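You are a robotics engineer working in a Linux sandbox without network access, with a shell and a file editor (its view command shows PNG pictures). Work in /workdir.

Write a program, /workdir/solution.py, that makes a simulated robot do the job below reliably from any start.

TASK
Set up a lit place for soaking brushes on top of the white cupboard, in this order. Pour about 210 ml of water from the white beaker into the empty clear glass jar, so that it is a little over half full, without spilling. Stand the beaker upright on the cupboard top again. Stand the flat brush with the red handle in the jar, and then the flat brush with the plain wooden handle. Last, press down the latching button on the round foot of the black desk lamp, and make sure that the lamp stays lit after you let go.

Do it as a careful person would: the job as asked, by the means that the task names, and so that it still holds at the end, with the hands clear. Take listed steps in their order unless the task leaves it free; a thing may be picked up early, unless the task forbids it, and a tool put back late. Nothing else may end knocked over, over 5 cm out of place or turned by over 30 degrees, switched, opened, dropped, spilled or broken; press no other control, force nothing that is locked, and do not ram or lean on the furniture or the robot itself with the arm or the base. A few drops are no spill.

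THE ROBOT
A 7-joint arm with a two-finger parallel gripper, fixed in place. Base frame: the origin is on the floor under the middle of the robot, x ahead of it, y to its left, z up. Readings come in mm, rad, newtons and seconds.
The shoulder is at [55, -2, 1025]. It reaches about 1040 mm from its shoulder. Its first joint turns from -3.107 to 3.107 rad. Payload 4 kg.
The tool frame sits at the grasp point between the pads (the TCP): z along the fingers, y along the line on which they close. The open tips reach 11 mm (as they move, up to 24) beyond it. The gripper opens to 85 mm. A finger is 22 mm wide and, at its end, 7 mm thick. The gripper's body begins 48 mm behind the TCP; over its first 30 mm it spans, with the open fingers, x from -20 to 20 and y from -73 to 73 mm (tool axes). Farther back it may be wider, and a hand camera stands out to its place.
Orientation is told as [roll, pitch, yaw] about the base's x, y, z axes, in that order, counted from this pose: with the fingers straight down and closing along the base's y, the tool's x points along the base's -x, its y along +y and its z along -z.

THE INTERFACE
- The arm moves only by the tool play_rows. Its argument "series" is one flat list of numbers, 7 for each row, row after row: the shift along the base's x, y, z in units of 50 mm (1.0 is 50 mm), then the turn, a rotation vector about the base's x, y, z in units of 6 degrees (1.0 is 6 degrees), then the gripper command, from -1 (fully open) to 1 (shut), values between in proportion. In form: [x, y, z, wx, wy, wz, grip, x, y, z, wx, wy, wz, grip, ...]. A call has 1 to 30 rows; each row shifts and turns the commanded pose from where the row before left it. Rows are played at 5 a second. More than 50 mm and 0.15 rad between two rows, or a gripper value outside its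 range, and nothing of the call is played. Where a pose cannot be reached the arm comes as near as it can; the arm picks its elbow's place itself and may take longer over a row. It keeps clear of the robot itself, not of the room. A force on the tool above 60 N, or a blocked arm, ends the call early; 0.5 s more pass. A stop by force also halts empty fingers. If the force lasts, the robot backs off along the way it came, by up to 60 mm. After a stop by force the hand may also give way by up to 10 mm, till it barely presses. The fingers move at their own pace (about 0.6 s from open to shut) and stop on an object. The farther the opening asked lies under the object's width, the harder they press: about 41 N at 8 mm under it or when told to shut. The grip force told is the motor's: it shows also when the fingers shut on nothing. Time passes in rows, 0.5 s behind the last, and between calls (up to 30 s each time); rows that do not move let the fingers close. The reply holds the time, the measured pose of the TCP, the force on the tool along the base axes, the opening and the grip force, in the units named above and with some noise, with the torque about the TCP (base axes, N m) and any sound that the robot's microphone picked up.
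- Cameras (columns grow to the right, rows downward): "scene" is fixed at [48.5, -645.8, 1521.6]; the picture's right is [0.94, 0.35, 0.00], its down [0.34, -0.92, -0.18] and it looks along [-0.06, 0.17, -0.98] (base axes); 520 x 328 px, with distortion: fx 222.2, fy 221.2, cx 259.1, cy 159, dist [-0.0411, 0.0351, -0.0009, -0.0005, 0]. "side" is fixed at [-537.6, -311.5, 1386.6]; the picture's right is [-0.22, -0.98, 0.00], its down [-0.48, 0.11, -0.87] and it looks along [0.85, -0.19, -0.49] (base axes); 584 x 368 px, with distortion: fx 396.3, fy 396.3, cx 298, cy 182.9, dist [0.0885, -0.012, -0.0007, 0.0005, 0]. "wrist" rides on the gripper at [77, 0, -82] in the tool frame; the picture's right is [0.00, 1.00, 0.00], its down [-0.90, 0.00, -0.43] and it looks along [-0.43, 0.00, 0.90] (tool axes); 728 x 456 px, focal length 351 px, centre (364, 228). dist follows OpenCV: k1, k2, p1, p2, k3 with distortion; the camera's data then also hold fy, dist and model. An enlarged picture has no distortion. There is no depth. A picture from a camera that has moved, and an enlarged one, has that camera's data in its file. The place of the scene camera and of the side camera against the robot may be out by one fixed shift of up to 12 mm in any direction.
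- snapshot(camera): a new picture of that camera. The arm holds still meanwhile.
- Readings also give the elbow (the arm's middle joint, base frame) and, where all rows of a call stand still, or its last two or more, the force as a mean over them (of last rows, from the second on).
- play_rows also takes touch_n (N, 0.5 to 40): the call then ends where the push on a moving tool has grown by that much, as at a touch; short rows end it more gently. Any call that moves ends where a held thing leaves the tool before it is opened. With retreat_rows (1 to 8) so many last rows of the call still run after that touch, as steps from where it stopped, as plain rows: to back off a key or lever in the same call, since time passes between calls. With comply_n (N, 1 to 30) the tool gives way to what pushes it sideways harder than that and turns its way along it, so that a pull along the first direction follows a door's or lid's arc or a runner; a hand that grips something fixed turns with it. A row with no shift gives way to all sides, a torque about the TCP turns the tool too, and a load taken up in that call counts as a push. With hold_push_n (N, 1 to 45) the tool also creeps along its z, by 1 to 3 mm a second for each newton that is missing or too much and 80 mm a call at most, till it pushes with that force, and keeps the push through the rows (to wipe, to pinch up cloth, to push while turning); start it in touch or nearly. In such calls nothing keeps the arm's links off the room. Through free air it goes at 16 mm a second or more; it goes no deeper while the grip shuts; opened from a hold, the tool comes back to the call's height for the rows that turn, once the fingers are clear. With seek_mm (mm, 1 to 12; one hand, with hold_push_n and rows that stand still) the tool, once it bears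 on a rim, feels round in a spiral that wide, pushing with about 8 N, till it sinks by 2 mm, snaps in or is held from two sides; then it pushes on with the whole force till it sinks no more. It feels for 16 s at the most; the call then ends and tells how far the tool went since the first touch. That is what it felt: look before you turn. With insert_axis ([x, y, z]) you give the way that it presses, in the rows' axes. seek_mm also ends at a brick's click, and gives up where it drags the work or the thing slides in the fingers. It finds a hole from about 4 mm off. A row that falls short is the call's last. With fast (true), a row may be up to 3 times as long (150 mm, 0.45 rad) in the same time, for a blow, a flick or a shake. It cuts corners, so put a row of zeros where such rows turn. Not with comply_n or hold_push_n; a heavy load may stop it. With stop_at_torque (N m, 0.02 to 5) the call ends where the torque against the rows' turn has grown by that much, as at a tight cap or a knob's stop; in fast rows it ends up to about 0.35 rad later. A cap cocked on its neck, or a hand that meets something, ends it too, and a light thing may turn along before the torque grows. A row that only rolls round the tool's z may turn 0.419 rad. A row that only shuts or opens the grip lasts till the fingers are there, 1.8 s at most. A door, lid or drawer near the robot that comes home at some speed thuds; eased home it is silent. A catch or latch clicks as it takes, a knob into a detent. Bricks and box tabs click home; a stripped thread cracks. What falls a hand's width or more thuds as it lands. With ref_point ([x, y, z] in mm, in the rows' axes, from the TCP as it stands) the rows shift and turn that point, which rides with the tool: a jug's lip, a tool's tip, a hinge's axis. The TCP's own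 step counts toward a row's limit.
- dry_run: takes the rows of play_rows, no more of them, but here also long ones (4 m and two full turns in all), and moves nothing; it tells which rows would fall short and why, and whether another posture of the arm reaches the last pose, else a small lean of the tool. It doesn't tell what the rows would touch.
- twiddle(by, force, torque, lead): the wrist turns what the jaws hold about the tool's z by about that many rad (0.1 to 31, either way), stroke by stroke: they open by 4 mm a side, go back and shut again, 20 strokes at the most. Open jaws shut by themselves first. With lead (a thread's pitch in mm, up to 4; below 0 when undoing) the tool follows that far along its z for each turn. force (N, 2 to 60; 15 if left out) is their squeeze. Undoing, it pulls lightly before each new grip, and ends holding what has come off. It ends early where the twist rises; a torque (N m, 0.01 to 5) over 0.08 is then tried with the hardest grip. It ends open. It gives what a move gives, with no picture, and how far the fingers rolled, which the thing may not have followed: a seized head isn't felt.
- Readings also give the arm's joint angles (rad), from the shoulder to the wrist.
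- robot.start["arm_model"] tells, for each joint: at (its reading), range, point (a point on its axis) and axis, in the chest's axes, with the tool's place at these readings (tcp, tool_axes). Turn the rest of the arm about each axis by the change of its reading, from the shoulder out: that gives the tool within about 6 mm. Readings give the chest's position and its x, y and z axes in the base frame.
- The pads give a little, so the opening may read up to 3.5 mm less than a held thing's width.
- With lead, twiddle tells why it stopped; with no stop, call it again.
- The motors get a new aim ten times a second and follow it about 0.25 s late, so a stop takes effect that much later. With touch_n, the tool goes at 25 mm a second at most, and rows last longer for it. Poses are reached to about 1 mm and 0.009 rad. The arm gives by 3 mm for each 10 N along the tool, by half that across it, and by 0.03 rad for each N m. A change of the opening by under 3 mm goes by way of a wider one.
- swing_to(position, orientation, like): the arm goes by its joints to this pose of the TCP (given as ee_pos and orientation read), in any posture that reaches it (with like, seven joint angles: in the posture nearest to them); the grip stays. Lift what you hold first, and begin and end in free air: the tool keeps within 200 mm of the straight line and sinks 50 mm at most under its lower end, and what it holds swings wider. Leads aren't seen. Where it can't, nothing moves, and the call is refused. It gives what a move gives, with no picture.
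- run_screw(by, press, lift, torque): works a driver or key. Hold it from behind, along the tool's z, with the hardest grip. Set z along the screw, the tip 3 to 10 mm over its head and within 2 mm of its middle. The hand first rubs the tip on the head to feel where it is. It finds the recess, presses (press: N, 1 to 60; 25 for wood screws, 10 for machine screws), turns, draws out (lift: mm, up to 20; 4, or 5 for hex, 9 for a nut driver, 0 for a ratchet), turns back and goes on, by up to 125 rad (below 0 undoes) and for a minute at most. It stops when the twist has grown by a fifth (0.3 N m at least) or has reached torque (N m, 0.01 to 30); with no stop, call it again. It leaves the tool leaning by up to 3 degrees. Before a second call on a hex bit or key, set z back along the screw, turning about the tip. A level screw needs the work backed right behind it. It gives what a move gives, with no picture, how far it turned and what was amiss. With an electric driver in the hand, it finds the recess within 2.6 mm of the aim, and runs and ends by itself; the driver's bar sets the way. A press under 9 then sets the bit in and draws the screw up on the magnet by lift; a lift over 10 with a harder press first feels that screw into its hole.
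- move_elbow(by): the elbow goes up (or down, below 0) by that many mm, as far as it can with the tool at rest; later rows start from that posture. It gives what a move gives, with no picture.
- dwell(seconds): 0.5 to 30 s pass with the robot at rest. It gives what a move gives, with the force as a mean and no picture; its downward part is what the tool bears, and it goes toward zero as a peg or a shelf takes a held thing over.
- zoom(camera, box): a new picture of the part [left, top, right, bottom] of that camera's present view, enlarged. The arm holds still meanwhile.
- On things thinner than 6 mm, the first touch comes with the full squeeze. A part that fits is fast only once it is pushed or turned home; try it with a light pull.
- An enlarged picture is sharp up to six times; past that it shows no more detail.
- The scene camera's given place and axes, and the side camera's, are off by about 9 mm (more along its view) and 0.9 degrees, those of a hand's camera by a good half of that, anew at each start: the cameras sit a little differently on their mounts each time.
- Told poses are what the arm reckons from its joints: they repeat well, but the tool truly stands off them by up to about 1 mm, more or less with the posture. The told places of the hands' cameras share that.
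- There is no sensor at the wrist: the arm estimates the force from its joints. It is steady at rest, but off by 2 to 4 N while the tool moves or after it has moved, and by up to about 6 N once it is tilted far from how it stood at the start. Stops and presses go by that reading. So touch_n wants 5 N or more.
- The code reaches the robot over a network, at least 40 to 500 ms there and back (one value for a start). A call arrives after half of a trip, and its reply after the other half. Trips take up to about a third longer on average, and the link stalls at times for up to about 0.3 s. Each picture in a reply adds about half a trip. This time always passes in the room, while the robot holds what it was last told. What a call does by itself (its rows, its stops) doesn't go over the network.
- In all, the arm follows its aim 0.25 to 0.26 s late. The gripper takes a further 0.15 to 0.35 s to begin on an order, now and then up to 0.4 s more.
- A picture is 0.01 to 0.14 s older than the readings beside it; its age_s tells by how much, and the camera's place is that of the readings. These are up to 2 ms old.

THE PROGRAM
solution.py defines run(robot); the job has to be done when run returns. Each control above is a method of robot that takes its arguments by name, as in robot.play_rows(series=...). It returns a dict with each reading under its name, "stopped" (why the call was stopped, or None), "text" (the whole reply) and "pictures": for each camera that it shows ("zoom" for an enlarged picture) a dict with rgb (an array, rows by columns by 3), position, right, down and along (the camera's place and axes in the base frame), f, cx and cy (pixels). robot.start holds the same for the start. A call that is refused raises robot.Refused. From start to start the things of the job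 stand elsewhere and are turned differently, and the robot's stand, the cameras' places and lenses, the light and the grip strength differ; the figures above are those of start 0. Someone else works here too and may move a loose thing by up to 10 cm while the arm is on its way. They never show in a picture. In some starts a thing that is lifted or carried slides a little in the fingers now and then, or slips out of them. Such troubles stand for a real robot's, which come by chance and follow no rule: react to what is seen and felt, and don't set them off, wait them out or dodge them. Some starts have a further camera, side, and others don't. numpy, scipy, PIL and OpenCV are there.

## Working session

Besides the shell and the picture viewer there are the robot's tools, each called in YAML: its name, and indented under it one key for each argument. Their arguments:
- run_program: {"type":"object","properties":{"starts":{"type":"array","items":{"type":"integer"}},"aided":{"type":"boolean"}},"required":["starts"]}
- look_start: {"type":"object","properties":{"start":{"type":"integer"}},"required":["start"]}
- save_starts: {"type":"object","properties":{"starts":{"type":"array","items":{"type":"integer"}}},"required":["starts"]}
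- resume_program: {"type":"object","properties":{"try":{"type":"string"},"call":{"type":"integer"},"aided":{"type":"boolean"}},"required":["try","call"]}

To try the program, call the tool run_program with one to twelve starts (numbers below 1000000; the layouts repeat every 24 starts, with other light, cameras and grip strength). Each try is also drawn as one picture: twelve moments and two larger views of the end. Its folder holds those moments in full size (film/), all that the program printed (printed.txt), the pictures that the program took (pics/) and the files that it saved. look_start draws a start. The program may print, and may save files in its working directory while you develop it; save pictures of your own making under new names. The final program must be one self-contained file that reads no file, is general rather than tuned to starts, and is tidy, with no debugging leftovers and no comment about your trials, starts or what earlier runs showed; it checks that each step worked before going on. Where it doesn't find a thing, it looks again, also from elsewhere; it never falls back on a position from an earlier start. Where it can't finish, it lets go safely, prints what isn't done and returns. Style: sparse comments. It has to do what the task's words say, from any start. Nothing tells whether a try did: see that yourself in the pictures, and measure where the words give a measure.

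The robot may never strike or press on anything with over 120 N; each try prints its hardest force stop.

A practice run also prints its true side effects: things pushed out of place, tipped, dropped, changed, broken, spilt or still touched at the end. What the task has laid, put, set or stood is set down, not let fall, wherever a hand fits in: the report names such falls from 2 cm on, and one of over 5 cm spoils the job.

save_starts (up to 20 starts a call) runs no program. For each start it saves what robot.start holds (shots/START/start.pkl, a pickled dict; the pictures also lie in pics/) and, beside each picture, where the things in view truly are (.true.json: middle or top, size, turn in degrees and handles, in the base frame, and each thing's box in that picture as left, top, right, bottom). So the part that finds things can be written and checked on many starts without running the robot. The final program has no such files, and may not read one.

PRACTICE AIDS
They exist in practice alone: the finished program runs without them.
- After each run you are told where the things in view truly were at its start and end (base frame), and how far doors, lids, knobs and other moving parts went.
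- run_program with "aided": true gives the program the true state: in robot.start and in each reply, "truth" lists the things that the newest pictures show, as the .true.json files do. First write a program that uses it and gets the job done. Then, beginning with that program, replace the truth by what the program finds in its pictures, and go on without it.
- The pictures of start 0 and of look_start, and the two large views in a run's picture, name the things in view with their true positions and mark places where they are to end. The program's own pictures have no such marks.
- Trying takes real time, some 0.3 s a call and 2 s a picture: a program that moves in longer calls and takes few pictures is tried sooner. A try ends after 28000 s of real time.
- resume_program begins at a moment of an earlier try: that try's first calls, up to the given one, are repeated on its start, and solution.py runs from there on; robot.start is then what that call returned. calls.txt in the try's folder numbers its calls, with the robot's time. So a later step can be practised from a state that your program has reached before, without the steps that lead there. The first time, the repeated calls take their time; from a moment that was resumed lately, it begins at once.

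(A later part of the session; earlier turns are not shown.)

```bash
cd /workdir/dev; cat s5_job.py
```

```text
# ---------------------------------------------------------------- the job

TITLES = {"beaker": "the beaker", "jar": "the jar", "foot": "the lamp",
          "red": "the red brush", "wood": "the wooden brush"}
WIDTHS = {"red": 24.0, "wood": 30.0}
POUR_LAG = 7.6


class Eye:
    """Finds things with the hand's camera and keeps the room's model up to date."""

    def __init__(self, robot, arm):
        self.robot, self.arm, self.room = robot, arm, None
        self.mount = np.zeros(6)
        self.sightings = {name: [] for name in RINGS}
        self.lying = {}

    def see(self):
        picture = self.robot.snapshot(camera="wrist")["pictures"]["wrist"]
        return View(picture, self.mount, self.arm.measured, self.arm.opening)

    def look(self, *place, **wishes):
        """A view as plan_look is asked for it, or None if the hand cannot get there."""
        q = plan_look(self.arm, *place, **wishes)
        if q is None:
            return None
        try:
            self.arm.travel(q)
        except NoWay:
            return None
        return self.see()

    def middle(self, name):
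        if name in self.room.places:
            return self.room.places[name] + UP * RINGS[name].height
        return brush_middle(self.lying[name]) if name in self.lying else None

    def strip(self, point, half_length):
        """A rectangle over the whole depth of the top."""
        room = self.room
        middle = room.front + room.along * dot(point - room.front, room.along) - room.out * (TOP_DEPTH / 2 - 15)
        return middle, (room.along, room.out), (half_length, TOP_DEPTH / 2 + 20)

    def spot(self, name, views, anywhere=False):
        """Notes where the views show a thing, if they do; it is sought near its last place or anywhere."""
        if name in WIDTHS:
            areas = [self.strip(view.aim(), 450) if anywhere else self.strip(self.middle(name), 240) for view in views]
            brush, _, sure = max((search_brush(view, name, *area) for view, area in zip(views, areas)),
                                 key=lambda found: found[1])
            if brush is not None and (sure or anywhere):
                self.lying[name] = brush
                return True
            return False
        ring, series, seen = RINGS[name], self.sightings[name], []
        for view in views:
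            area = self.strip(view.aim(), 520) if anywhere else (self.middle(name), np.eye(3), (115, 115))
            centre, radius, share = search_ring(view, ring, *area)
            if share > ring.least_share:
                seen.append((share, view, centre, trace_ring(view, ring, centre, radius)))
        for _, view, centre, pixels in sorted(seen, key=lambda found: found[0]):
            place = at_height(centre, TOP) if pixels is None else ring_place(view, ring, pixels)[0]
            if series and norm(place - self.room.places[name]) > 25:
                series.clear()
            self.room.places[name] = place
            if pixels is not None:
                series.append((view, ring, pixels))
        return bool(seen)

    def sweep(self, names, further=0.0, nearer=0.0):
        """Looks over the top, with the views shifted further along it and nearer to its front by so much."""
        room, views = self.room, []
        start = room.front + room.along * (dot(self.arm.kinematics.shoulder - room.front, room.along) + further)
        for along, back in ((30, 330), (60, 170), (260, 250)):
            view = self.look(start + room.along * along - room.out * (back - nearer), 420, 15, facing=-room.out)
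            if view:
                views.append(view)
                self.spot("foot", [view], "foot" not in room.places)
        if not views:
            raise Failed("the hand cannot look over the top")
        for name in names:
            self.spot(name, views, True)
        return views

    def find(self, name, distance, slant, unlike=(), like=None):
        """A near view of a thing. Where it does not show, the hand looks from other sides and over the whole top."""
        unlike, misses = list(unlike), 0
        for _ in range(8):
            if misses in (2, 4, 6) or self.middle(name) is None:
                self.sweep([name], *((120, 0), (-50, 60), (70, 130), (0, 0))[misses // 2])
            target, wider = self.middle(name), misses % 2
            view = target is not None and self.look(target, distance * (1 + 0.3 * wider), slant + 12 * wider, (name,),
                                                    unlike, like, beam=45 if name in RINGS else 25)
            if not view or not self.spot(name, [view]):
                misses += 1
                unlike.append(self.arm.pose[1])
            elif norm(self.middle(name) - target) < 45:
                return view
        raise Failed(f"{TITLES[name]} is not to be seen")

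    def find_cupboard(self):
        arm, pictures = self.arm, self.robot.start["pictures"]
        shoulder, (p, R) = arm.kinematics.shoulder, arm.pose
        views = [View(pictures["wrist"], self.mount, arm.measured, arm.opening)]
        inward = unit(level(shoulder - p))
        front = find_front(views, shoulder)
        for roll, pitch in ((50, 0), (-50, 0), (0, 25), (0, -25)):
            if front is None:
                arm.move([(p + 40 * (inward + UP), turn_about(np.cross(inward, UP), pitch) @ turn_about(UP, roll) @ R)])
                views.append(self.see())
                front = find_front(views, shoulder)
        if front is None:
            raise Failed("the cupboard is not to be seen")
        fixed = [View(picture) for camera, picture in pictures.items() if camera != "wrist"]
        self.room = arm.room = Room(*front, [view.told[0] for view in fixed])
        for view in sorted(fixed, key=lambda view: -view.told[1][2, 2]) + views:
            centre, _, share = search_ring(view, RINGS["foot"], *self.strip(shoulder, 900))
            if share > RINGS["foot"].least_share:
                self.room.places["foot"] = at_height(centre, TOP)

    def note_front(self, views):
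        front = find_front(views, self.arm.kinematics.shoulder)
        if front:
            self.room.set_front(*front)

    def survey(self):
        """Finds everything, and the camera's offset on its mount from how the rims show in different views."""
        room, names = self.room, ("jar", "beaker")
        views = self.sweep(names)
        self.note_front(views)
        for name in names:
            self.find(name, 190, 8)
            self.find(name, 240, 30, [self.arm.pose[1]])
        series = [self.sightings[name] for name in names]
        if min(map(len, series)) < 2:
            raise Failed("the rims do not show clearly")
        self.mount[:] = fit_mount(series)
        places = np.array([[ring_place(*sighting)[0] for sighting in sightings[-2:]] for sightings in series])
        if norm(places[:, 0] - places[:, 1]).max() > 3:
            for sightings in series:
                sightings.clear()
            raise Failed("the views do not agree")
        room.places.update(zip(names, places.mean(1)))
        self.note_front(views)
        for name in ("foot", *WIDTHS):
            self.spot(name, views, True)

    def water_in(self, name):
        """The millilitres in the jar or the beaker, once two views agree on the level; else None."""
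        heights, unlike = [], []
        for slant in (32, 24, 40, 32, 20, 36):
            view = self.find(name, 230, slant, unlike)
            unlike.append(self.arm.pose[1])
            height = water_level(view, name, self.room.places[name])
            if height is not None:
                agreeing = [other for other in heights if abs(other - height) < 2.5]
                if agreeing:
                    return water_ml(name, np.mean(agreeing + [height]))
                heights.append(height)
        return None

    def standing(self, name, views=()):
        """The ends of a brush if it stands in the jar, else None."""
        views, unlike = list(views), []
        for slant in (35, 45, 25):
            view = self.look(self.room.places["jar"] + UP * 120, 310, slant, skip=("jar", "standing"), unlike=unlike)
            unlike.append(self.arm.pose[1])
            if view and self.spot("jar", [view]):
                views = views[-1:] + [view]
                ends, mark = search_standing(views, name, self.room.places["jar"])
                if mark > 0.47:
                    return ends
        return None

    def find_button(self):
        room, unlike = self.room, []
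        button = search_button(self.find("foot", 280, 25), room.places["foot"])[0]
        for slant in (15, 40, 28, 15):
            view = self.look(button, 180, slant, skip=("foot",), unlike=unlike)
            unlike.append(self.arm.pose[1])
            if view:
                before, (button, margin) = button, search_button(view, room.places["foot"])
                if margin > 0.1 and norm(button - before) < 6:
                    return button
        raise Failed("the lamp's button is not to be seen")


class Job:
    def __init__(self, robot):
        self.robot, self.arm = robot, Arm(robot)
        self.eye = Eye(robot, self.arm)
        self.holds, self.held, self.home, self.way = None, None, None, []
        self.has_tipped, self.reached_jar, self.missed, self.blocked = False, False, 0, []
        self.unlit, self.faults = None, []

    @property
    def room(self):
        return self.arm.room

    def persist(self, step, tries):
        """Repeats a step, from a safe state, till it goes through."""
        for attempt in range(tries):
            try:
                return step(attempt)
            except (Failed, self.robot.Refused) as trouble:
                if attempt == tries - 1:
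                    raise
                print(f"Trying again: {trouble}.")
                self.recover()

    def hold(self, name, held):
        self.holds, self.held, self.arm.load = name, held, np.zeros((0, 4))
        if name in WIDTHS:
            balls = brush_balls(WIDTHS[name])
            self.arm.load = np.c_[held[0] + balls[:, :3] @ held[1].T, balls[:, 3]]

    def has_lost_hold(self):
        return self.holds is not None and self.arm.opening < 2.5

    def check_hold(self):
        if self.has_lost_hold():
            raise Failed("the fingers are empty")

    def back_out(self):
        way, self.way = self.way, []
        self.arm.retrace(way)

    def release(self, opening, way):
        self.arm.open_to(opening)
        self.hold(None, None)
        self.way = way
        self.back_out()

    def recover(self):
        self.arm.wait(1.0)
        if self.has_lost_hold():
            print(f"{TITLES[self.holds].capitalize()} has slipped out of the fingers.")
        if self.holds is None or self.has_lost_hold():
            self.release(max(self.arm.opening, PINCH_OPENING if self.holds == "beaker" else BRUSH_OPENING), self.way)
        elif self.holds == "beaker":
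            self.set_beaker_down()
        else:
            self.back_out()

    def let_go(self):
        self.recover()
        if self.holds:
            self.put_brush_back()

    def get_bearings(self):
        self.eye.find_cupboard()
        self.persist(lambda _: self.eye.survey(), 3)

    # ---- pouring

    def fill_jar(self):
        eye, at_first, filled = self.eye, 0.0, 0.0
        for _ in range(7):
            water = self.persist(lambda _: eye.water_in("beaker"), 2) or at_first - filled
            if water <= 0:
                raise Failed("the water in the beaker is not to be seen")
            at_first, self.has_tipped = at_first or water, False
            try:
                self.pour(self.take_beaker(), water, WANTED_ML - filled)
                self.set_beaker_down()
            except (Failed, self.robot.Refused) as trouble:
                print(f"Pouring was interrupted: {trouble}.")
                self.recover()
                self.persist(lambda _: eye.find("jar", 220, 12), 2)
            if not self.has_tipped:
                continue
            left, in_jar = self.persist(lambda _: (eye.water_in("beaker"), eye.water_in("jar")), 2)
            if left is None and in_jar is None:
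                raise Failed("the water is not to be seen")
            filled = max(in_jar or 0, 0 if left is None else filled + water - left)
            if filled > WANTED_ML - 25:
                print(f"The jar holds about {in_jar or filled:.0f} ml.")
                if left and in_jar and at_first - left - in_jar > 20:
                    self.faults.append(f"about {at_first - left - in_jar:.0f} ml of water seem to have been spilled")
                return
        raise Failed("too little water has reached the jar")

    def take_beaker(self):
        """Pinches the beaker's wall and lifts it; tells on which side of the lip the camera is."""
        arm, room, eye = self.arm, self.room, self.eye
        plan, expected = plan_beaker(arm), room.places["beaker"]
        if not plan:
            raise Failed("the beaker is out of reach")
        options, q, _ = plan
        arm.open_to(PINCH_OPENING)
        arm.travel(q)
        self.way = way_to_beaker(beaker_grip(expected, *options)[0])[:3]
        arm.move(self.way[:2], 20)
        if not eye.spot("beaker", [eye.see()]) or norm(room.places["beaker"] - expected) > 8:
            raise Failed("the beaker has been moved")
        grip, self.home = beaker_grip(room.places["beaker"], *options)
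        *self.way, lifted = way_to_beaker(grip)
        arm.move([grip], 8, touch_n=9)
        arm.open_to(0)
        if not 4 < arm.opening < 13:
            arm.open_to(PINCH_OPENING)
            raise Failed("the fingers have missed the beaker's wall")
        self.hold("beaker", relative(grip, sagged(grip, self.home)))
        self.way = [lifted, grip]
        arm.move([shifted(grip, UP * 25)], 8)
        self.see_past_beaker()
        arm.move([lifted], 20)
        self.way = []
        return options[1]

    def see_past_beaker(self):
        """Measures how the beaker hangs, and gives the view of all else."""
        self.check_hold()
        view, tool = self.eye.see(), self.arm.measured
        self.hold("beaker", beaker_in_hand(view, tool, self.held) or self.held)
        view.hide([beaker_balls()[:, :3] * [1.08, 1.08, 1] + UP * 2], carried(tool, self.held))
        return view

    def carry(self, beakers, mm, rad):
        self.arm.move([holding(beaker, self.held) for beaker in beakers], mm, rad)

    def pour(self, side, water, wanted):
        room, onset, doubted = self.room, brimming_tilt(water), False
        for _ in range(5):
            plan, expected = plan_pour(self.arm, self.held, side), room.places["jar"]
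            if not plan:
                raise Failed("the beaker cannot be tipped over the jar")
            offset, way = plan
            self.carry(way_to_jar(expected + offset, way, side, onset - 5)[:1], 18, 0.06)
            if not self.eye.spot("jar", [self.see_past_beaker()]):
                raise Failed("the jar has been moved")
            if norm(room.places["jar"] - expected) > 6:
                doubted = False
                continue
            mouth = room.places["jar"] + offset
            path = way_to_jar(mouth, way, side, onset - 5)
            self.way = [holding(beaker, self.held) for beaker in path]
            self.carry(path[1:3], 15, 0.045)
            self.carry(path[3:4], 10, 0.03)
            self.see_past_beaker()
            self.carry(path[4:], 4, 0.01)
            self.arm.wait(1.5)
            if ring_shows(self.see_past_beaker(), RINGS["jar"], room.places["jar"]) or doubted:
                break
            doubted = True
            self.back_out()
        else:
            raise Failed("the jar does not stay in place")
        self.has_tipped = True
        rows = pouring(mouth, way, onset, brimming_tilt(water - wanted) + POUR_LAG)
        if self.arm.play([holding(beaker, self.held) for beaker in rows]):
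            self.arm.wait(2.0)
        self.carry([over_jar(mouth, way, 12, onset - 13, 18)], 10, 0.04)
        self.way = self.way[:3]
        self.back_out()

    def set_beaker_down(self):
        """Stands the beaker where it stood, or as near to there as the top is free."""
        arm, room = self.arm, self.room
        self.back_out()
        for shift in free_spots(room, self.home, self.held, self.eye.lying.values()):
            place = shifted(self.home, shift)
            self.carry([shifted(place, UP * CARRY)], 20, 0.08)
            self.see_past_beaker()
            down = holding(place, self.held)
            self.way = [shifted(down, UP * CARRY), down]
            if arm.follow([shifted(down, UP * 12)], 10, touch_n=9):
                arm.follow([shifted(down, -UP * 10)], 2, touch_n=8)
            if arm.pose[0][2] - down[0][2] < 10 or self.has_lost_hold():
                room.places["beaker"] = at_height(place[0], TOP)
                return self.release(PINCH_OPENING, way_to_beaker(arm.pose)[:3])
            self.back_out()
        raise Failed("there is no room for the beaker")

    # ---- the brushes

    def stand_brush(self, name):
        self.reached_jar, self.missed, self.blocked = False, 0, []

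        def attempt(_):
            if self.holds is None and not (self.reached_jar and self.stands(name)):
                self.reached_jar = False
                self.fetch(name)
            if self.holds and not self.stands(name, [self.insert(name)]):
                raise Failed(f"{TITLES[name]} does not stand in the jar")

        self.persist(attempt, 8)

    def stands(self, name, views=()):
        ends = self.eye.standing(name, views)
        self.room.standing = self.room.standing[:list(WIDTHS).index(name)]
        if ends is not None:
            self.room.standing.append(ends)
            self.eye.lying.pop(name, None)
        return ends is not None

    def fetch(self, name):
        """Takes a brush up by its handle; one that lies awkwardly is first laid down anew."""
        arm, eye = self.arm, self.eye
        for _ in range(3):
            view = eye.find(name, 300, 8)
            for other in set(eye.lying) - {name}:
                eye.spot(other, [view])
            scene = eye.lying[name], [brush for other, brush in eye.lying.items() if other != name], WIDTHS[name]
            plan = plan_brush(arm, *scene)
            if plan:
                self.pick(name, *plan[:2])
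                return self.back_out()
            plan = plan_relay(arm, *scene)
            if not plan:
                break
            self.pick(name, *plan[:2])
            self.lay(plan[2])
        raise Failed(f"{TITLES[name]} cannot be gripped where it lies")

    def pick(self, name, options, q):
        arm, expected = self.arm, self.eye.lying[name]
        arm.open_to(BRUSH_OPENING)
        arm.travel(q)
        self.way = way_to_brush(brush_grip(expected, *options))[:3]
        arm.move(self.way[:2], 20)
        line = brush_middle(expected), -expected[1][:, 2]
        brush, mark, _ = fit_lying(self.eye.see(), name, *line, np.arange(-6, 7, 2.0))
        if mark < 0.42 or norm(brush[0] - expected[0]) > 9:
            raise Failed(f"{TITLES[name]} has been moved")
        *self.way, low, high = way_to_brush(brush_grip(brush, *options))
        grip = self.way[2]
        arm.move([shifted(grip, UP * 7)], 8, touch_n=9)
        arm.follow([shifted(grip, -UP * 9)], 1.5, touch_n=6)
        if arm.pose[0][2] - grip[0][2] > 4.5:
            raise Failed(f"something is in the way of the fingers at {TITLES[name]}")
        closing_drop = 1.0 - 10 * abs(grip[1][2, 1])
        arm.move([shifted(arm.pose, UP * (1.0 + closing_drop - 0.7 * min(self.missed, 2)))], 3)
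        arm.open_to(0)
        if not 6 < arm.opening < 13.5:
            self.missed += 1
            raise Failed(f"the fingers have missed {TITLES[name]}")
        self.hold(name, relative(arm.measured, brush))
        self.home, self.way = (brush, q), [high, low, grip]
        arm.move([low], 8)

    def see_brush(self, view):
        """Measures how the brush sits in the fingers, and tells by how much that has changed."""
        self.check_hold()
        before = self.held
        held, mark = brush_in_hand(View(view.picture, view.mount), self.arm.measured, self.holds, before)
        if mark > 0.3:
            self.hold(self.holds, held)
        return norm(self.held[0] - before[0])

    def lay(self, place):
        arm, name, down = self.arm, self.holds, holding(place, self.held)
        self.way = [shifted(arm.pose, UP * 80), arm.pose, *way_to_lay(arm.pose, down)]
        arm.move(self.way[2:4], 20)
        self.way = [shifted(down, UP * 100), down]
        if arm.follow([shifted(down, UP * 7)], 8, touch_n=9):
            arm.follow([shifted(down, -UP * 1.5)], 1.5, touch_n=6)
        self.eye.lying[name] = place
        self.release(BRUSH_OPENING, way_to_brush(arm.pose)[:3])

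    def put_brush_back(self):
        place, q = self.home
        self.arm.travel(q)
        self.lay(place)

    def insert(self, name):
        """Lowers the brush to the jar's floor and lets go; gives a view from the withdrawn hand."""
        arm, room, width = self.arm, self.room, WIDTHS[name]

        def planned():
            plan = plan_standing(arm, self.held, width, self.blocked)
            if not plan:
                self.put_brush_back()
                raise Failed(f"{TITLES[name]} cannot be stood up from this grip")
            return plan

        expected = room.places["jar"]
        view = self.eye.find("jar", 300, 20, like=planned()[1])
        self.see_brush(view)
        if room.standing and norm(room.places["jar"] - expected) > 10:
            self.stands("red", [view])
        self.reached_jar = True
        for _ in range(3):
            plan = planned()
            arm.travel(plan[1])
            if self.see_brush(self.eye.see()) < 12:
                break
        goal = standing_brush(room.places["jar"], *plan[0], width)
        above, entry, down, *away = way_into_jar(room.places["jar"], goal, self.held)
        self.way = [above, entry, down]
        arm.move([above], 12)
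        if arm.follow([entry, shifted(down, UP * 8)], 8, touch_n=7):
            arm.follow([shifted(down, -UP * 8)], 1.5, touch_n=5)
        self.check_hold()
        if arm.pose[0][2] - down[0][2] > 15:
            self.blocked.append(plan[0][0])
            raise Failed(f"{TITLES[name]} has met something in the jar")
        arm.move([shifted(arm.pose, UP * 1.5)], 2)
        self.release(BRUSH_OPENING, away[::-1] + [arm.pose])
        room.standing.append((goal[0], goal[0] + goal[1][:, 2] * BRUSH_LENGTH))
        return self.eye.see()

    # ---- the lamp

    def light_lamp(self):
        def attempt(count):
            if not self.lamp_is_lit():
                self.press_button(min(11 + 5 * count, 26))
                if not self.lamp_is_lit():
                    raise Failed("the lamp has not stayed lit")

        self.persist(attempt, 5)

    def lamp_is_lit(self):
        """Compares the view with the one taken from the same place before the first press."""
        if self.unlit is None:
            return False
        q, dark = self.unlit
        self.arm.open_to(0)
        self.arm.travel(q)
        self.arm.wait(3.0)
        return brightening(dark, self.eye.see()) > 0.15

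    def press_button(self, force):
        arm, eye = self.arm, self.eye
        button = eye.find_button()
        plan = plan_button(arm, button)
        if not plan:
            raise Failed("the lamp's button is out of reach")
        options, q, _ = plan
        arm.open_to(0)
        arm.travel(q)
        view = eye.see()
        self.unlit = self.unlit or (q, view)
        seen, margin = search_button(view, self.room.places["foot"])
        if margin > 0.1 and norm(seen - button) < 5:
            button = (button + seen) / 2
        hover, near, pressed = self.way = way_to_button(button, *options)
        arm.move([hover, near], 8, touch_n=9)
        arm.follow([shifted(pressed, -UP * (2 + 0.45 * force))], 1.5, touch_n=force)
        self.back_out()

    def check_jar(self):
        self.arm.open_to(85)
        for name in WIDTHS:
            if self.eye.standing(name) is None:
                raise Failed(f"{TITLES[name]} no longer stands in the jar")


def run(robot):
    job = Job(robot)
    steps = [("finding the things", job.get_bearings),
             ("pouring the water and standing the beaker down", job.fill_jar),
             ("standing the red brush in the jar", lambda: job.stand_brush("red")),
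             ("standing the wooden brush in the jar", lambda: job.stand_brush("wood")),
             ("switching the lamp on", job.light_lamp),
             ("checking that the brushes still stand", job.check_jar)]
    for done, (_, step) in enumerate(steps):
        try:
            step()
        except (Failed, robot.Refused) as trouble:
            print(f"Stopped: {trouble}. Not done: {'; '.join(title for title, _ in steps[done:])}.")
            try:
                job.let_go()
            except (Failed, robot.Refused) as trouble:
                print(f"The hand could not be cleared: {trouble}.")
            return
    print(", but ".join(["Both brushes stand in the water and the lamp is lit", *job.faults]) + ".")
```

```bash
cd /workdir/dev; cat s1_kin.py s2_arm.py
```

```text
from typing import NamedTuple

import cv2
import numpy as np
from scipy import ndimage
from scipy.optimize import least_squares
from scipy.signal import fftconvolve
from scipy.spatial.transform import Rotation

UP = np.array([0.0, 0.0, 1.0])
HAND_DOWN = np.diag([-1.0, 1.0, -1.0])
CAMERA_AT = np.array([77.0, 0.0, -82.0])
CAMERA_TILT = 25.4

# Sizes of the things, in mm.
TOP, TOP_DEPTH = 800.0, 402.0
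BEAKER_HEIGHT, BEAKER_OUT, BEAKER_IN, BEAKER_FLOOR, BEAKER_TAPER = 120.0, 47.5, 45.0, 4.0, 0.04
JAR_HEIGHT, JAR_OUT, JAR_IN, JAR_FLOOR = 95.0, 39.0, 36.5, 5.0
BRUSH_LENGTH, BRUSH_THICKNESS = 200.0, 10.0
FOOT_RADIUS, BUTTON_RADIUS, BUTTON_HEIGHT = 85.0, 8.0, 25.0
WANTED_ML = 210.0


class Failed(Exception):
    pass


class NoWay(Failed):
    pass


# ---------------------------------------------------------------- geometry

def unit(v):
    v = np.asarray(v, float)
    return v / np.maximum(np.linalg.norm(v, axis=-1, keepdims=True), 1e-9)


def norm(v):
    return np.linalg.norm(v, axis=-1)


def level(v):
    return np.asarray(v, float) * [1, 1, 0]


def at_height(p, z):
    return np.array([p[0], p[1], z], float)


def heading(degrees):
    a = np.radians(degrees)
    return np.stack([np.cos(a), np.sin(a), 0 * a], -1)


def dot(a, b):
    return (a * b).sum(-1)


def grid(*values):
    return [v.ravel() for v in np.meshgrid(*values, indexing="ij")]


def apply(R, v):
    return (R @ np.asarray(v, float)[..., None])[..., 0]


def turn(vector):
    vector = np.asarray(vector, float)
    return Rotation.from_rotvec(vector.reshape(-1, 3)).as_matrix().reshape(vector.shape + (3,))


def turn_about(axis, degrees):
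    return turn(np.radians(degrees)[..., None] * np.asarray(axis, float))


def turn_between(R0, R1):
    R = R1 @ np.swapaxes(R0, -1, -2)
    return Rotation.from_matrix(R.reshape(-1, 3, 3)).as_rotvec().reshape(R.shape[:-1])


def frame(z, x):
    z = unit(z)
    x = unit(x - z * dot(x, z)[..., None])
    x, z = np.broadcast_arrays(x, z)
    return np.stack([x, np.cross(z, x), z], -1)


def tipped(axis, towards, degrees):
    a = np.radians(degrees)[..., None]
    return np.cos(a) * axis + np.sin(a) * towards


def segment_distance(points, a, b):
    t = np.clip((points - a) @ (b - a) / max((b - a) @ (b - a), 1e-9), 0, 1)
    return norm(points - a - t[..., None] * (b - a))


def cylinder_distance(points, centre, radius, top):
    out = norm(points[..., :2] - centre[:2]) - radius
    over = points[..., 2] - top
    return np.hypot(np.maximum(out, 0), np.maximum(over, 0)) + np.minimum(np.maximum(out, over), 0)


def between(a, b, n):
    """n poses on the straight way from pose a (left out) to pose b; works on batches too."""
    w = turn_between(a[1], b[1])
    return [(a[0] + (b[0] - a[0]) * k / n, turn(w * k / n) @ a[1]) for k in range(1, n + 1)]


def steps(a, b, mm, rad):
    return max(1, int(np.ceil(max(np.max(norm(b[0] - a[0])) / mm, np.max(norm(turn_between(a[1], b[1]))) / rad))))


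def subdivide(poses, mm, rad):
    return [pose for a, b in zip(poses, poses[1:]) for pose in between(a, b, steps(a, b, mm, rad))]


def shifted(pose, by):
    return pose[0] + by, pose[1]


def picked(poses, index):
    return [(p[index], R[index]) for p, R in poses]


class Kinematics:
    """The arm's model; every method works on a batch of postures."""

    def __init__(self, start):
        model = start["arm_model"]
        chest, origin = np.array(start["chest axes"]).T, np.array(start["chest position"])
        self.zero = np.array(model["at"])
        self.low, self.high = np.array(model["range"]).T
        self.points = np.array(model["point"]) @ chest.T + origin
        self.axes = unit(np.array(model["axis"]) @ chest.T)
        self.tcp = chest @ model["tcp"] + origin
        self.tool = Rotation.from_matrix(chest @ np.array(model["tool_axes"]).T).as_matrix()
        self.skew = np.array([np.cross(np.eye(3), a) for a in self.axes])
        self.shoulder = self.points[1]
        self.upper, self.fore = norm(self.points[[3, 5]] - self.points[[1, 3]])
        self.hand = norm(self.tcp - self.points[5])

    def forward(self, q):
        d = (q - self.zero)[..., None, None]
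        turns = np.eye(3) + np.sin(d) * self.skew + (1 - np.cos(d)) * (self.skew @ self.skew)
        R, t = np.broadcast_to(np.eye(3), (len(q), 3, 3)), np.zeros((len(q), 3))
        joints, axes = [], []
        for i in range(7):
            joints.append(R @ self.points[i] + t)
            axes.append(R @ self.axes[i])
            R = R @ turns[:, i]
            t = joints[-1] - R @ self.points[i]
        return R @ self.tcp + t, R @ self.tool, np.stack(joints, 1), np.stack(axes, 1)

    def towards(self, q, p, R, rounds, free=1.0):
        """Least-motion steps to a pose, as the robot's own controller takes them."""
        for k in range(rounds + 1):
            now_p, now_R, joints, axes = self.forward(q)
            error = np.concatenate([(p - now_p) / 1000, turn_between(now_R, R)], 1)
            if k == rounds:
                return q, np.maximum(norm(error[:, :3]) * 1000, norm(error[:, 3:]) * 200)
            Jt = np.concatenate([np.cross(axes, now_p[:, None] - joints) / 1000, axes], 2) * np.reshape(free, (-1, 1))
            dq = (Jt @ np.linalg.solve(Jt.swapaxes(1, 2) @ Jt + 2e-5 * np.eye(6), error[..., None]))[..., 0]
            q = q + dq * np.minimum(1, 0.4 / np.maximum(np.abs(dq).max(1, keepdims=True), 1e-9))

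    def postures(self, p, R, swivel, flip):
        """Joint angles for poses, with the third joint at swivel and the wrist flipped or not."""
        wrist = p - R[:, :, 2] * self.hand
        d = wrist - self.shoulder
        reach = np.clip(norm(d), 150, self.upper + self.fore - 5)
        bend = np.arccos((reach ** 2 - self.upper ** 2 - self.fore ** 2) / (2 * self.upper * self.fore))
        along, across = self.upper + self.fore * np.cos(bend), self.fore * np.sin(bend)
        ahead, aside = across * np.cos(swivel), across * np.sin(swivel)
        rise = np.clip(d[:, 2] * reach / norm(d) / np.hypot(along, ahead), -1, 1)
        pitch = np.arccos(rise) - np.arctan2(ahead, along)
        yaw = np.arctan2(d[:, 1], d[:, 0]) + np.arctan2(aside, along * np.sin(pitch) + ahead * np.cos(pitch))
        q = np.stack([yaw, pitch, swivel + 0 * yaw, bend, 0 * yaw, 0 * yaw, 0 * yaw], 1)
        _, straight, _, axes = self.forward(q)
        basis = np.stack([np.cross(axes[:, 5], axes[:, 4]), axes[:, 5], axes[:, 4]], 2)
        M = basis.swapaxes(1, 2) @ R @ straight.swapaxes(1, 2) @ basis
        sign = np.where(flip, -1.0, 1.0)
        q[:, 4] = np.arctan2(sign * M[:, 1, 2], sign * M[:, 0, 2])
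        q[:, 5] = sign * np.arccos(np.clip(M[:, 2, 2], -1, 1))
        q[:, 6] = np.arctan2(sign * M[:, 2, 1], -sign * M[:, 2, 0]) * np.sign((axes[:, 4] * axes[:, 6]).sum(1))
        q, miss = self.towards(q, p, R, 6, np.arange(7) != 2)
        return (q + np.pi) % (2 * np.pi) - np.pi, miss

    def slack(self, q):
        return np.minimum(q - self.low, self.high - q).min(-1)


# ---------------------------------------------------------------- the room and the arm

def finger_reach(opening):
    return 24.3 - 57.2 * (1 - np.sqrt(1 - ((opening / 2 - 5) / 57.2) ** 2))


def finger_balls(opening):
    tip = finger_reach(opening)
    return np.array([(x, side * (opening / 2 + 3.5), tip - z, 5)
                     for side in (-1, 1) for x in (-6, 6) for z in (5, 17, 30)])


def hand_balls(opening):
    """Balls (x, y, z, radius in tool axes) that cover the hand but for its pads."""
    half, tip = opening / 2, finger_reach(opening)
    links = [(half + 12, tip - 47), (0.6 * half + 30, -48), (0.15 * half + 50, -72)]
    return np.array([(0, side * y, z, 15) for side in (-1, 1) for y, z in links] + [
        (0, 0, -70, 24), (0, 0, -108, 40), (0, 0, -140, 41), (0, 0, -175, 41), (0, 0, -210, 41), (0, 0, -258, 58),
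        (0, 0, -310, 72), (82, 0, -96, 26), (55, 0, -110, 12), (55, -26, -147, 24), (55, 26, -147, 24),
        (55, 0, -147, 24), (-45, 0, -108, 25)])


def whole_hand(opening):
    return np.vstack([hand_balls(opening), finger_balls(opening)])


class Room:
    """What is known to stand where. The cupboard's front is a point on its door gap and the way out to the robot."""

    def __init__(self, front, out, cameras):
        self.cameras = cameras
        self.places = {}
        self.standing = []
        self.set_front(front, out)

    def set_front(self, front, out):
        self.front, self.out = at_height(front, TOP), unit(level(out))
        self.along = np.cross(self.out, UP)

    def from_wall(self, points):
        return (points - self.front) @ self.out + TOP_DEPTH

    def overhang(self, points):
        first = min(dot(place, self.along) for place in self.places.values())
        return np.maximum(np.maximum(dot(points - self.front, self.out) + 50, first + 30 - dot(points, self.along)), 0)

    def distance(self, points, skip=()):
        found = [self.from_wall(points)] + [norm(points - camera) - 45 for camera in self.cameras]
        if "top" not in skip:
            found.append(points[..., 2] - TOP)
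        for name, radius, height in (("beaker", BEAKER_OUT, BEAKER_HEIGHT), ("jar", JAR_OUT, JAR_HEIGHT),
                                     ("foot", FOOT_RADIUS, BUTTON_HEIGHT)):
            if name in self.places and name not in skip:
                found.append(cylinder_distance(points, self.places[name], radius, TOP + height))
        if "foot" in self.places:
            base, knee, head, shade = (self.places["foot"] + self.out * out + UP * up
                                       for out, up in ((0, 25), (-78, 275), (200, 420), (212, 368)))
            found += [segment_distance(points, base, knee) - 20, segment_distance(points, knee, head) - 16,
                      norm(points - shade) - 105]
        if "standing" not in skip:
            found += [segment_distance(points, a, b) - 7 for a, b in self.standing]
        return np.min(found, 0)

    def gap(self, poses, balls, skip=()):
        """The least free space round the balls over a list of poses (or of batches of poses)."""
        centres = (p[..., None, :] + balls[:, :3] @ np.swapaxes(R, -1, -2) for p, R in poses)
        return np.min([(self.distance(points, skip) - balls[:, 3]).min(-1) for points in centres], 0)

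    def link_gap(self, joints):
        elbow, wrist = joints[:, 3, None], joints[:, 5, None]
        return self.distance(elbow + (wrist - elbow) * np.linspace(0, 1, 6)[:, None]).min(-1) - 65


class Arm:
    def __init__(self, robot):
        self.robot, self.kinematics, self.room = robot, Kinematics(robot.start), None
        self.grip, self.load, self.chance = -1.0, np.zeros((0, 4)), np.random.default_rng(0)
        self.read(robot.start)
        self.pose = self.measured

    def read(self, reply):
        self.q = np.array(reply["joint angles"], float)
        self.measured = (np.array(reply["ee_pos"], float),
                         Rotation.from_euler("xyz", reply["orientation"]).as_matrix() @ HAND_DOWN)
        self.opening = reply["opening"]

    def balls(self):
        return np.vstack([whole_hand(self.opening), self.load])

    def settle(self, reply, pose):
        self.read(reply)
        give = 1.2 * norm(reply["contact_force"])
        arrived = not reply["stopped"] and steps(self.measured, pose, max(7, 3 + give), 0.07) == 1
        self.pose = pose if arrived else self.measured
        return arrived

    def play(self, poses, **options):
        """One row for each pose. False if the arm stopped short."""
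        for first in range(0, len(poses), 30):
            part, series = poses[first:first + 30], []
            for (p0, R0), (p1, R1) in zip([self.pose] + part, part):
                series += [*(p1 - p0) / 50, *np.degrees(turn_between(R0, R1)) / 6, self.grip]
            if not self.settle(self.robot.play_rows(series=[float(v) for v in series], **options), part[-1]):
                return False
        return True

    def follow(self, poses, mm=25, rad=0.1, **options):
        return self.play(subdivide([self.pose] + poses, mm, rad), **options)

    def move(self, poses, mm=25, rad=0.1, **options):
        if not self.follow(poses, mm, rad, **options):
            raise Failed("the arm was stopped on its way")

    def retrace(self, way):
        """Goes back to the start of a way from wherever on it the hand is."""
        if way:
            poses = way[:1] + subdivide(way, 14, 0.05)
            nearest = np.argmin([norm(p - self.pose[0]) + 200 * norm(turn_between(R, self.pose[1])) for p, R in poses])
            self.move(poses[max(nearest - 1, 0)::-1], 22, 0.08)

    def open_to(self, opening):
        self.grip = float(np.clip(1 - opening / 42.5, -1, 1))
        self.play([self.pose])

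    def wait(self, seconds):
        self.read(self.robot.dwell(seconds=seconds))

    def ease(self, q, keys):
        """Plays the key poses through on the model; the worse the arm stands on the way, the lower the mark."""
        mark, travel = np.full(len(q), 0.0), 0.0
        for pose in [keys[0]] + subdivide(keys, 60, 0.22):
            before = q
            q, miss = self.kinematics.towards(q, *pose, 3)
            slack, gap = self.kinematics.slack(q), self.room.link_gap(self.kinematics.forward(q)[2])
            cost = (80 * np.maximum(0.4 - slack, 0) + 60 * np.maximum(0.45 - q[:, 3], 0) + 0.5 * np.maximum(35 - gap, 0)
                    + 30 * np.maximum(0.35 - np.abs(q[:, 5]), 0) + 30 * np.maximum(-0.5 - q[:, 1], 0)
                    + 40 * np.maximum(np.abs(q - before).max(1) - 0.4, 0))
            mark = np.minimum(mark, np.where((miss > 2) | (slack < 0.08) | (gap < 8), -np.inf, -cost))
            travel = travel + norm(q - before)
        return mark - 0.8 * travel

    def choose(self, keys, merit, from_here=False, near=None):
        """The best of a batch of motions that the arm can follow: its index, first posture and mark, or None."""
        order = [i for i in np.argsort(-merit, kind="stable") if np.isfinite(merit[i])]
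        size, best = 160 if from_here else 70, (-np.inf, None)
        for first in range(0, min(len(order), 8 * size), size):
            index = np.array(order[first:first + size])
            if best[0] > merit[index[0]] - 8:
                break
            if from_here:
                q, mark = np.tile(self.q, (len(index), 1)), merit[index]
                way = [tuple(np.repeat(v[None], len(index), 0) for v in self.pose)] + picked(keys, index)
            else:
                index, swivel, flip = grid(index, (0.0, -0.5, 0.5), (False, True))
                q, miss = self.kinematics.postures(*picked(keys, index)[0], swivel, flip)
                good = (miss < 1) & (self.kinematics.slack(q) > 0.08)
                if not good.any():
                    continue
                index, q = index[good], q[good]
                detour = 1.5 * norm(q - self.q) + (0 if near is None else 6 * norm(q - near))
                mark, way = merit[index] - 4 * np.abs(q[:, 2]) - detour, picked(keys, index)
            mark = mark + self.ease(q, way)
            if mark.max() > best[0]:
                best = mark.max(), (index[mark.argmax()], q[mark.argmax()], mark.max())
        return best[1]

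    def swing(self, q):
        p, R = (v[0] for v in self.kinematics.forward(q[None])[:2])
        orientation = Rotation.from_matrix(R @ HAND_DOWN).as_euler("xyz")
        reply = self.robot.swing_to(position=p.tolist(), orientation=orientation.tolist(), like=q.tolist())
        return self.settle(reply, (p, R))

    def overhang(self, p, R):
        """How far the thing in the hand is beyond the part of the top that is known."""
        return self.room.overhang(p + apply(R, self.load[:, :3].mean(0))) if len(self.load) else 0 * p[..., 0]

    def sweep_of(self, a, b):
        """For a batch of joint moves, the free space at each stage and the greatest overhang."""
        a, b = np.broadcast_arrays(np.atleast_2d(a), np.atleast_2d(b))
        p, R, joints, _ = self.kinematics.forward(np.linspace(a, b, 24, axis=1).reshape(-1, 7))
        ahead = norm(level(p - self.kinematics.shoulder)) - 200
        gaps = np.min([self.room.gap([(p, R)], self.balls()), self.room.link_gap(joints), ahead], 0)
        return gaps.reshape(-1, 24), self.overhang(p, R).reshape(-1, 24).max(1)

    def route_to(self, goal):
        """The postures on a clear way to the goal: none between, or one or two drawn from round the direct way."""
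        (direct,), _ = self.sweep_of(self.q, goal)
        rise, least = 1.5 * np.arange(24) - 3, min(direct[0] - 4, direct[-1] - 4, 12)
        leaving, arriving = np.minimum(direct[0] + rise, 40), np.minimum(direct[-1] + rise[::-1], 40)

        def cost(a, b, wanted):
            gaps, overhang = self.sweep_of(a, b)
            total = np.maximum(wanted - gaps, 0).max(1) + 2 * norm(b - a) + 0.08 * overhang
            return np.where(gaps.min(1) < least, np.inf, total)

        routes = [(cost(self.q, goal, np.minimum(leaving, arriving))[0], [])]
        if routes[0][0] > 2 * norm(goal - self.q) + 3:
            vias = np.linspace(self.q, goal, 9).repeat(24, 0)
            scatter = self.chance.normal([0, -0.2, 0, 0, 0, 0, 0], [0.3, 0.25, 0.1, 0.3, 0.25, 0.3, 0.2], vias.shape)
            vias += scatter * self.chance.uniform(0.3, 1.4, (len(vias), 1))
            vias = vias[self.kinematics.slack(vias) > 0.12]
            out, back = cost(self.q, vias, leaving), cost(vias, goal, arriving)
            i, j = grid(np.argsort(out + norm(vias - self.q))[:12], np.argsort(back + norm(vias - goal))[:12])
            routes += [(mark, [via]) for mark, via in zip(out + back + 1, vias)]
            marks = out[i] + cost(vias[i], vias[j], 40) + back[j] + 2
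            routes += [(mark, [a, b]) for mark, a, b in zip(marks, vias[i], vias[j])]
        mark, route = min(routes, key=lambda found: found[0])
        return [self.q, *route, goal] if np.isfinite(mark) else None

    def legs(self, a, b):
        """Splits a joint move till each part keeps close to a straight line, so that the robot takes it as planned."""
        p = self.kinematics.forward(np.linspace(a, b, 12))[0]
        if segment_distance(p, p[0], p[-1]).max() < 90 and p[:, 2].min() > min(p[0, 2], p[-1, 2]) - 20:
            return [b]
        return self.legs(a, (a + b) / 2) + self.legs((a + b) / 2, b)

    def travel(self, goal):
        route = self.route_to(goal) or self.route_to(goal) or self.route_to(goal)
        if route is None:
            raise NoWay("there is no clear way for the arm")
        for a, b in zip(route, route[1:]):
            for q in self.legs(a, b):
                try:
                    arrived = self.swing(q)
                except self.robot.Refused:
                    p, R = self.kinematics.forward(np.linspace(self.q, q, 9)[1:])[:2]
                    arrived = self.follow(list(zip(p, R)), 35, 0.12)
                if not arrived:
                    raise Failed("the arm was stopped on its way")
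```

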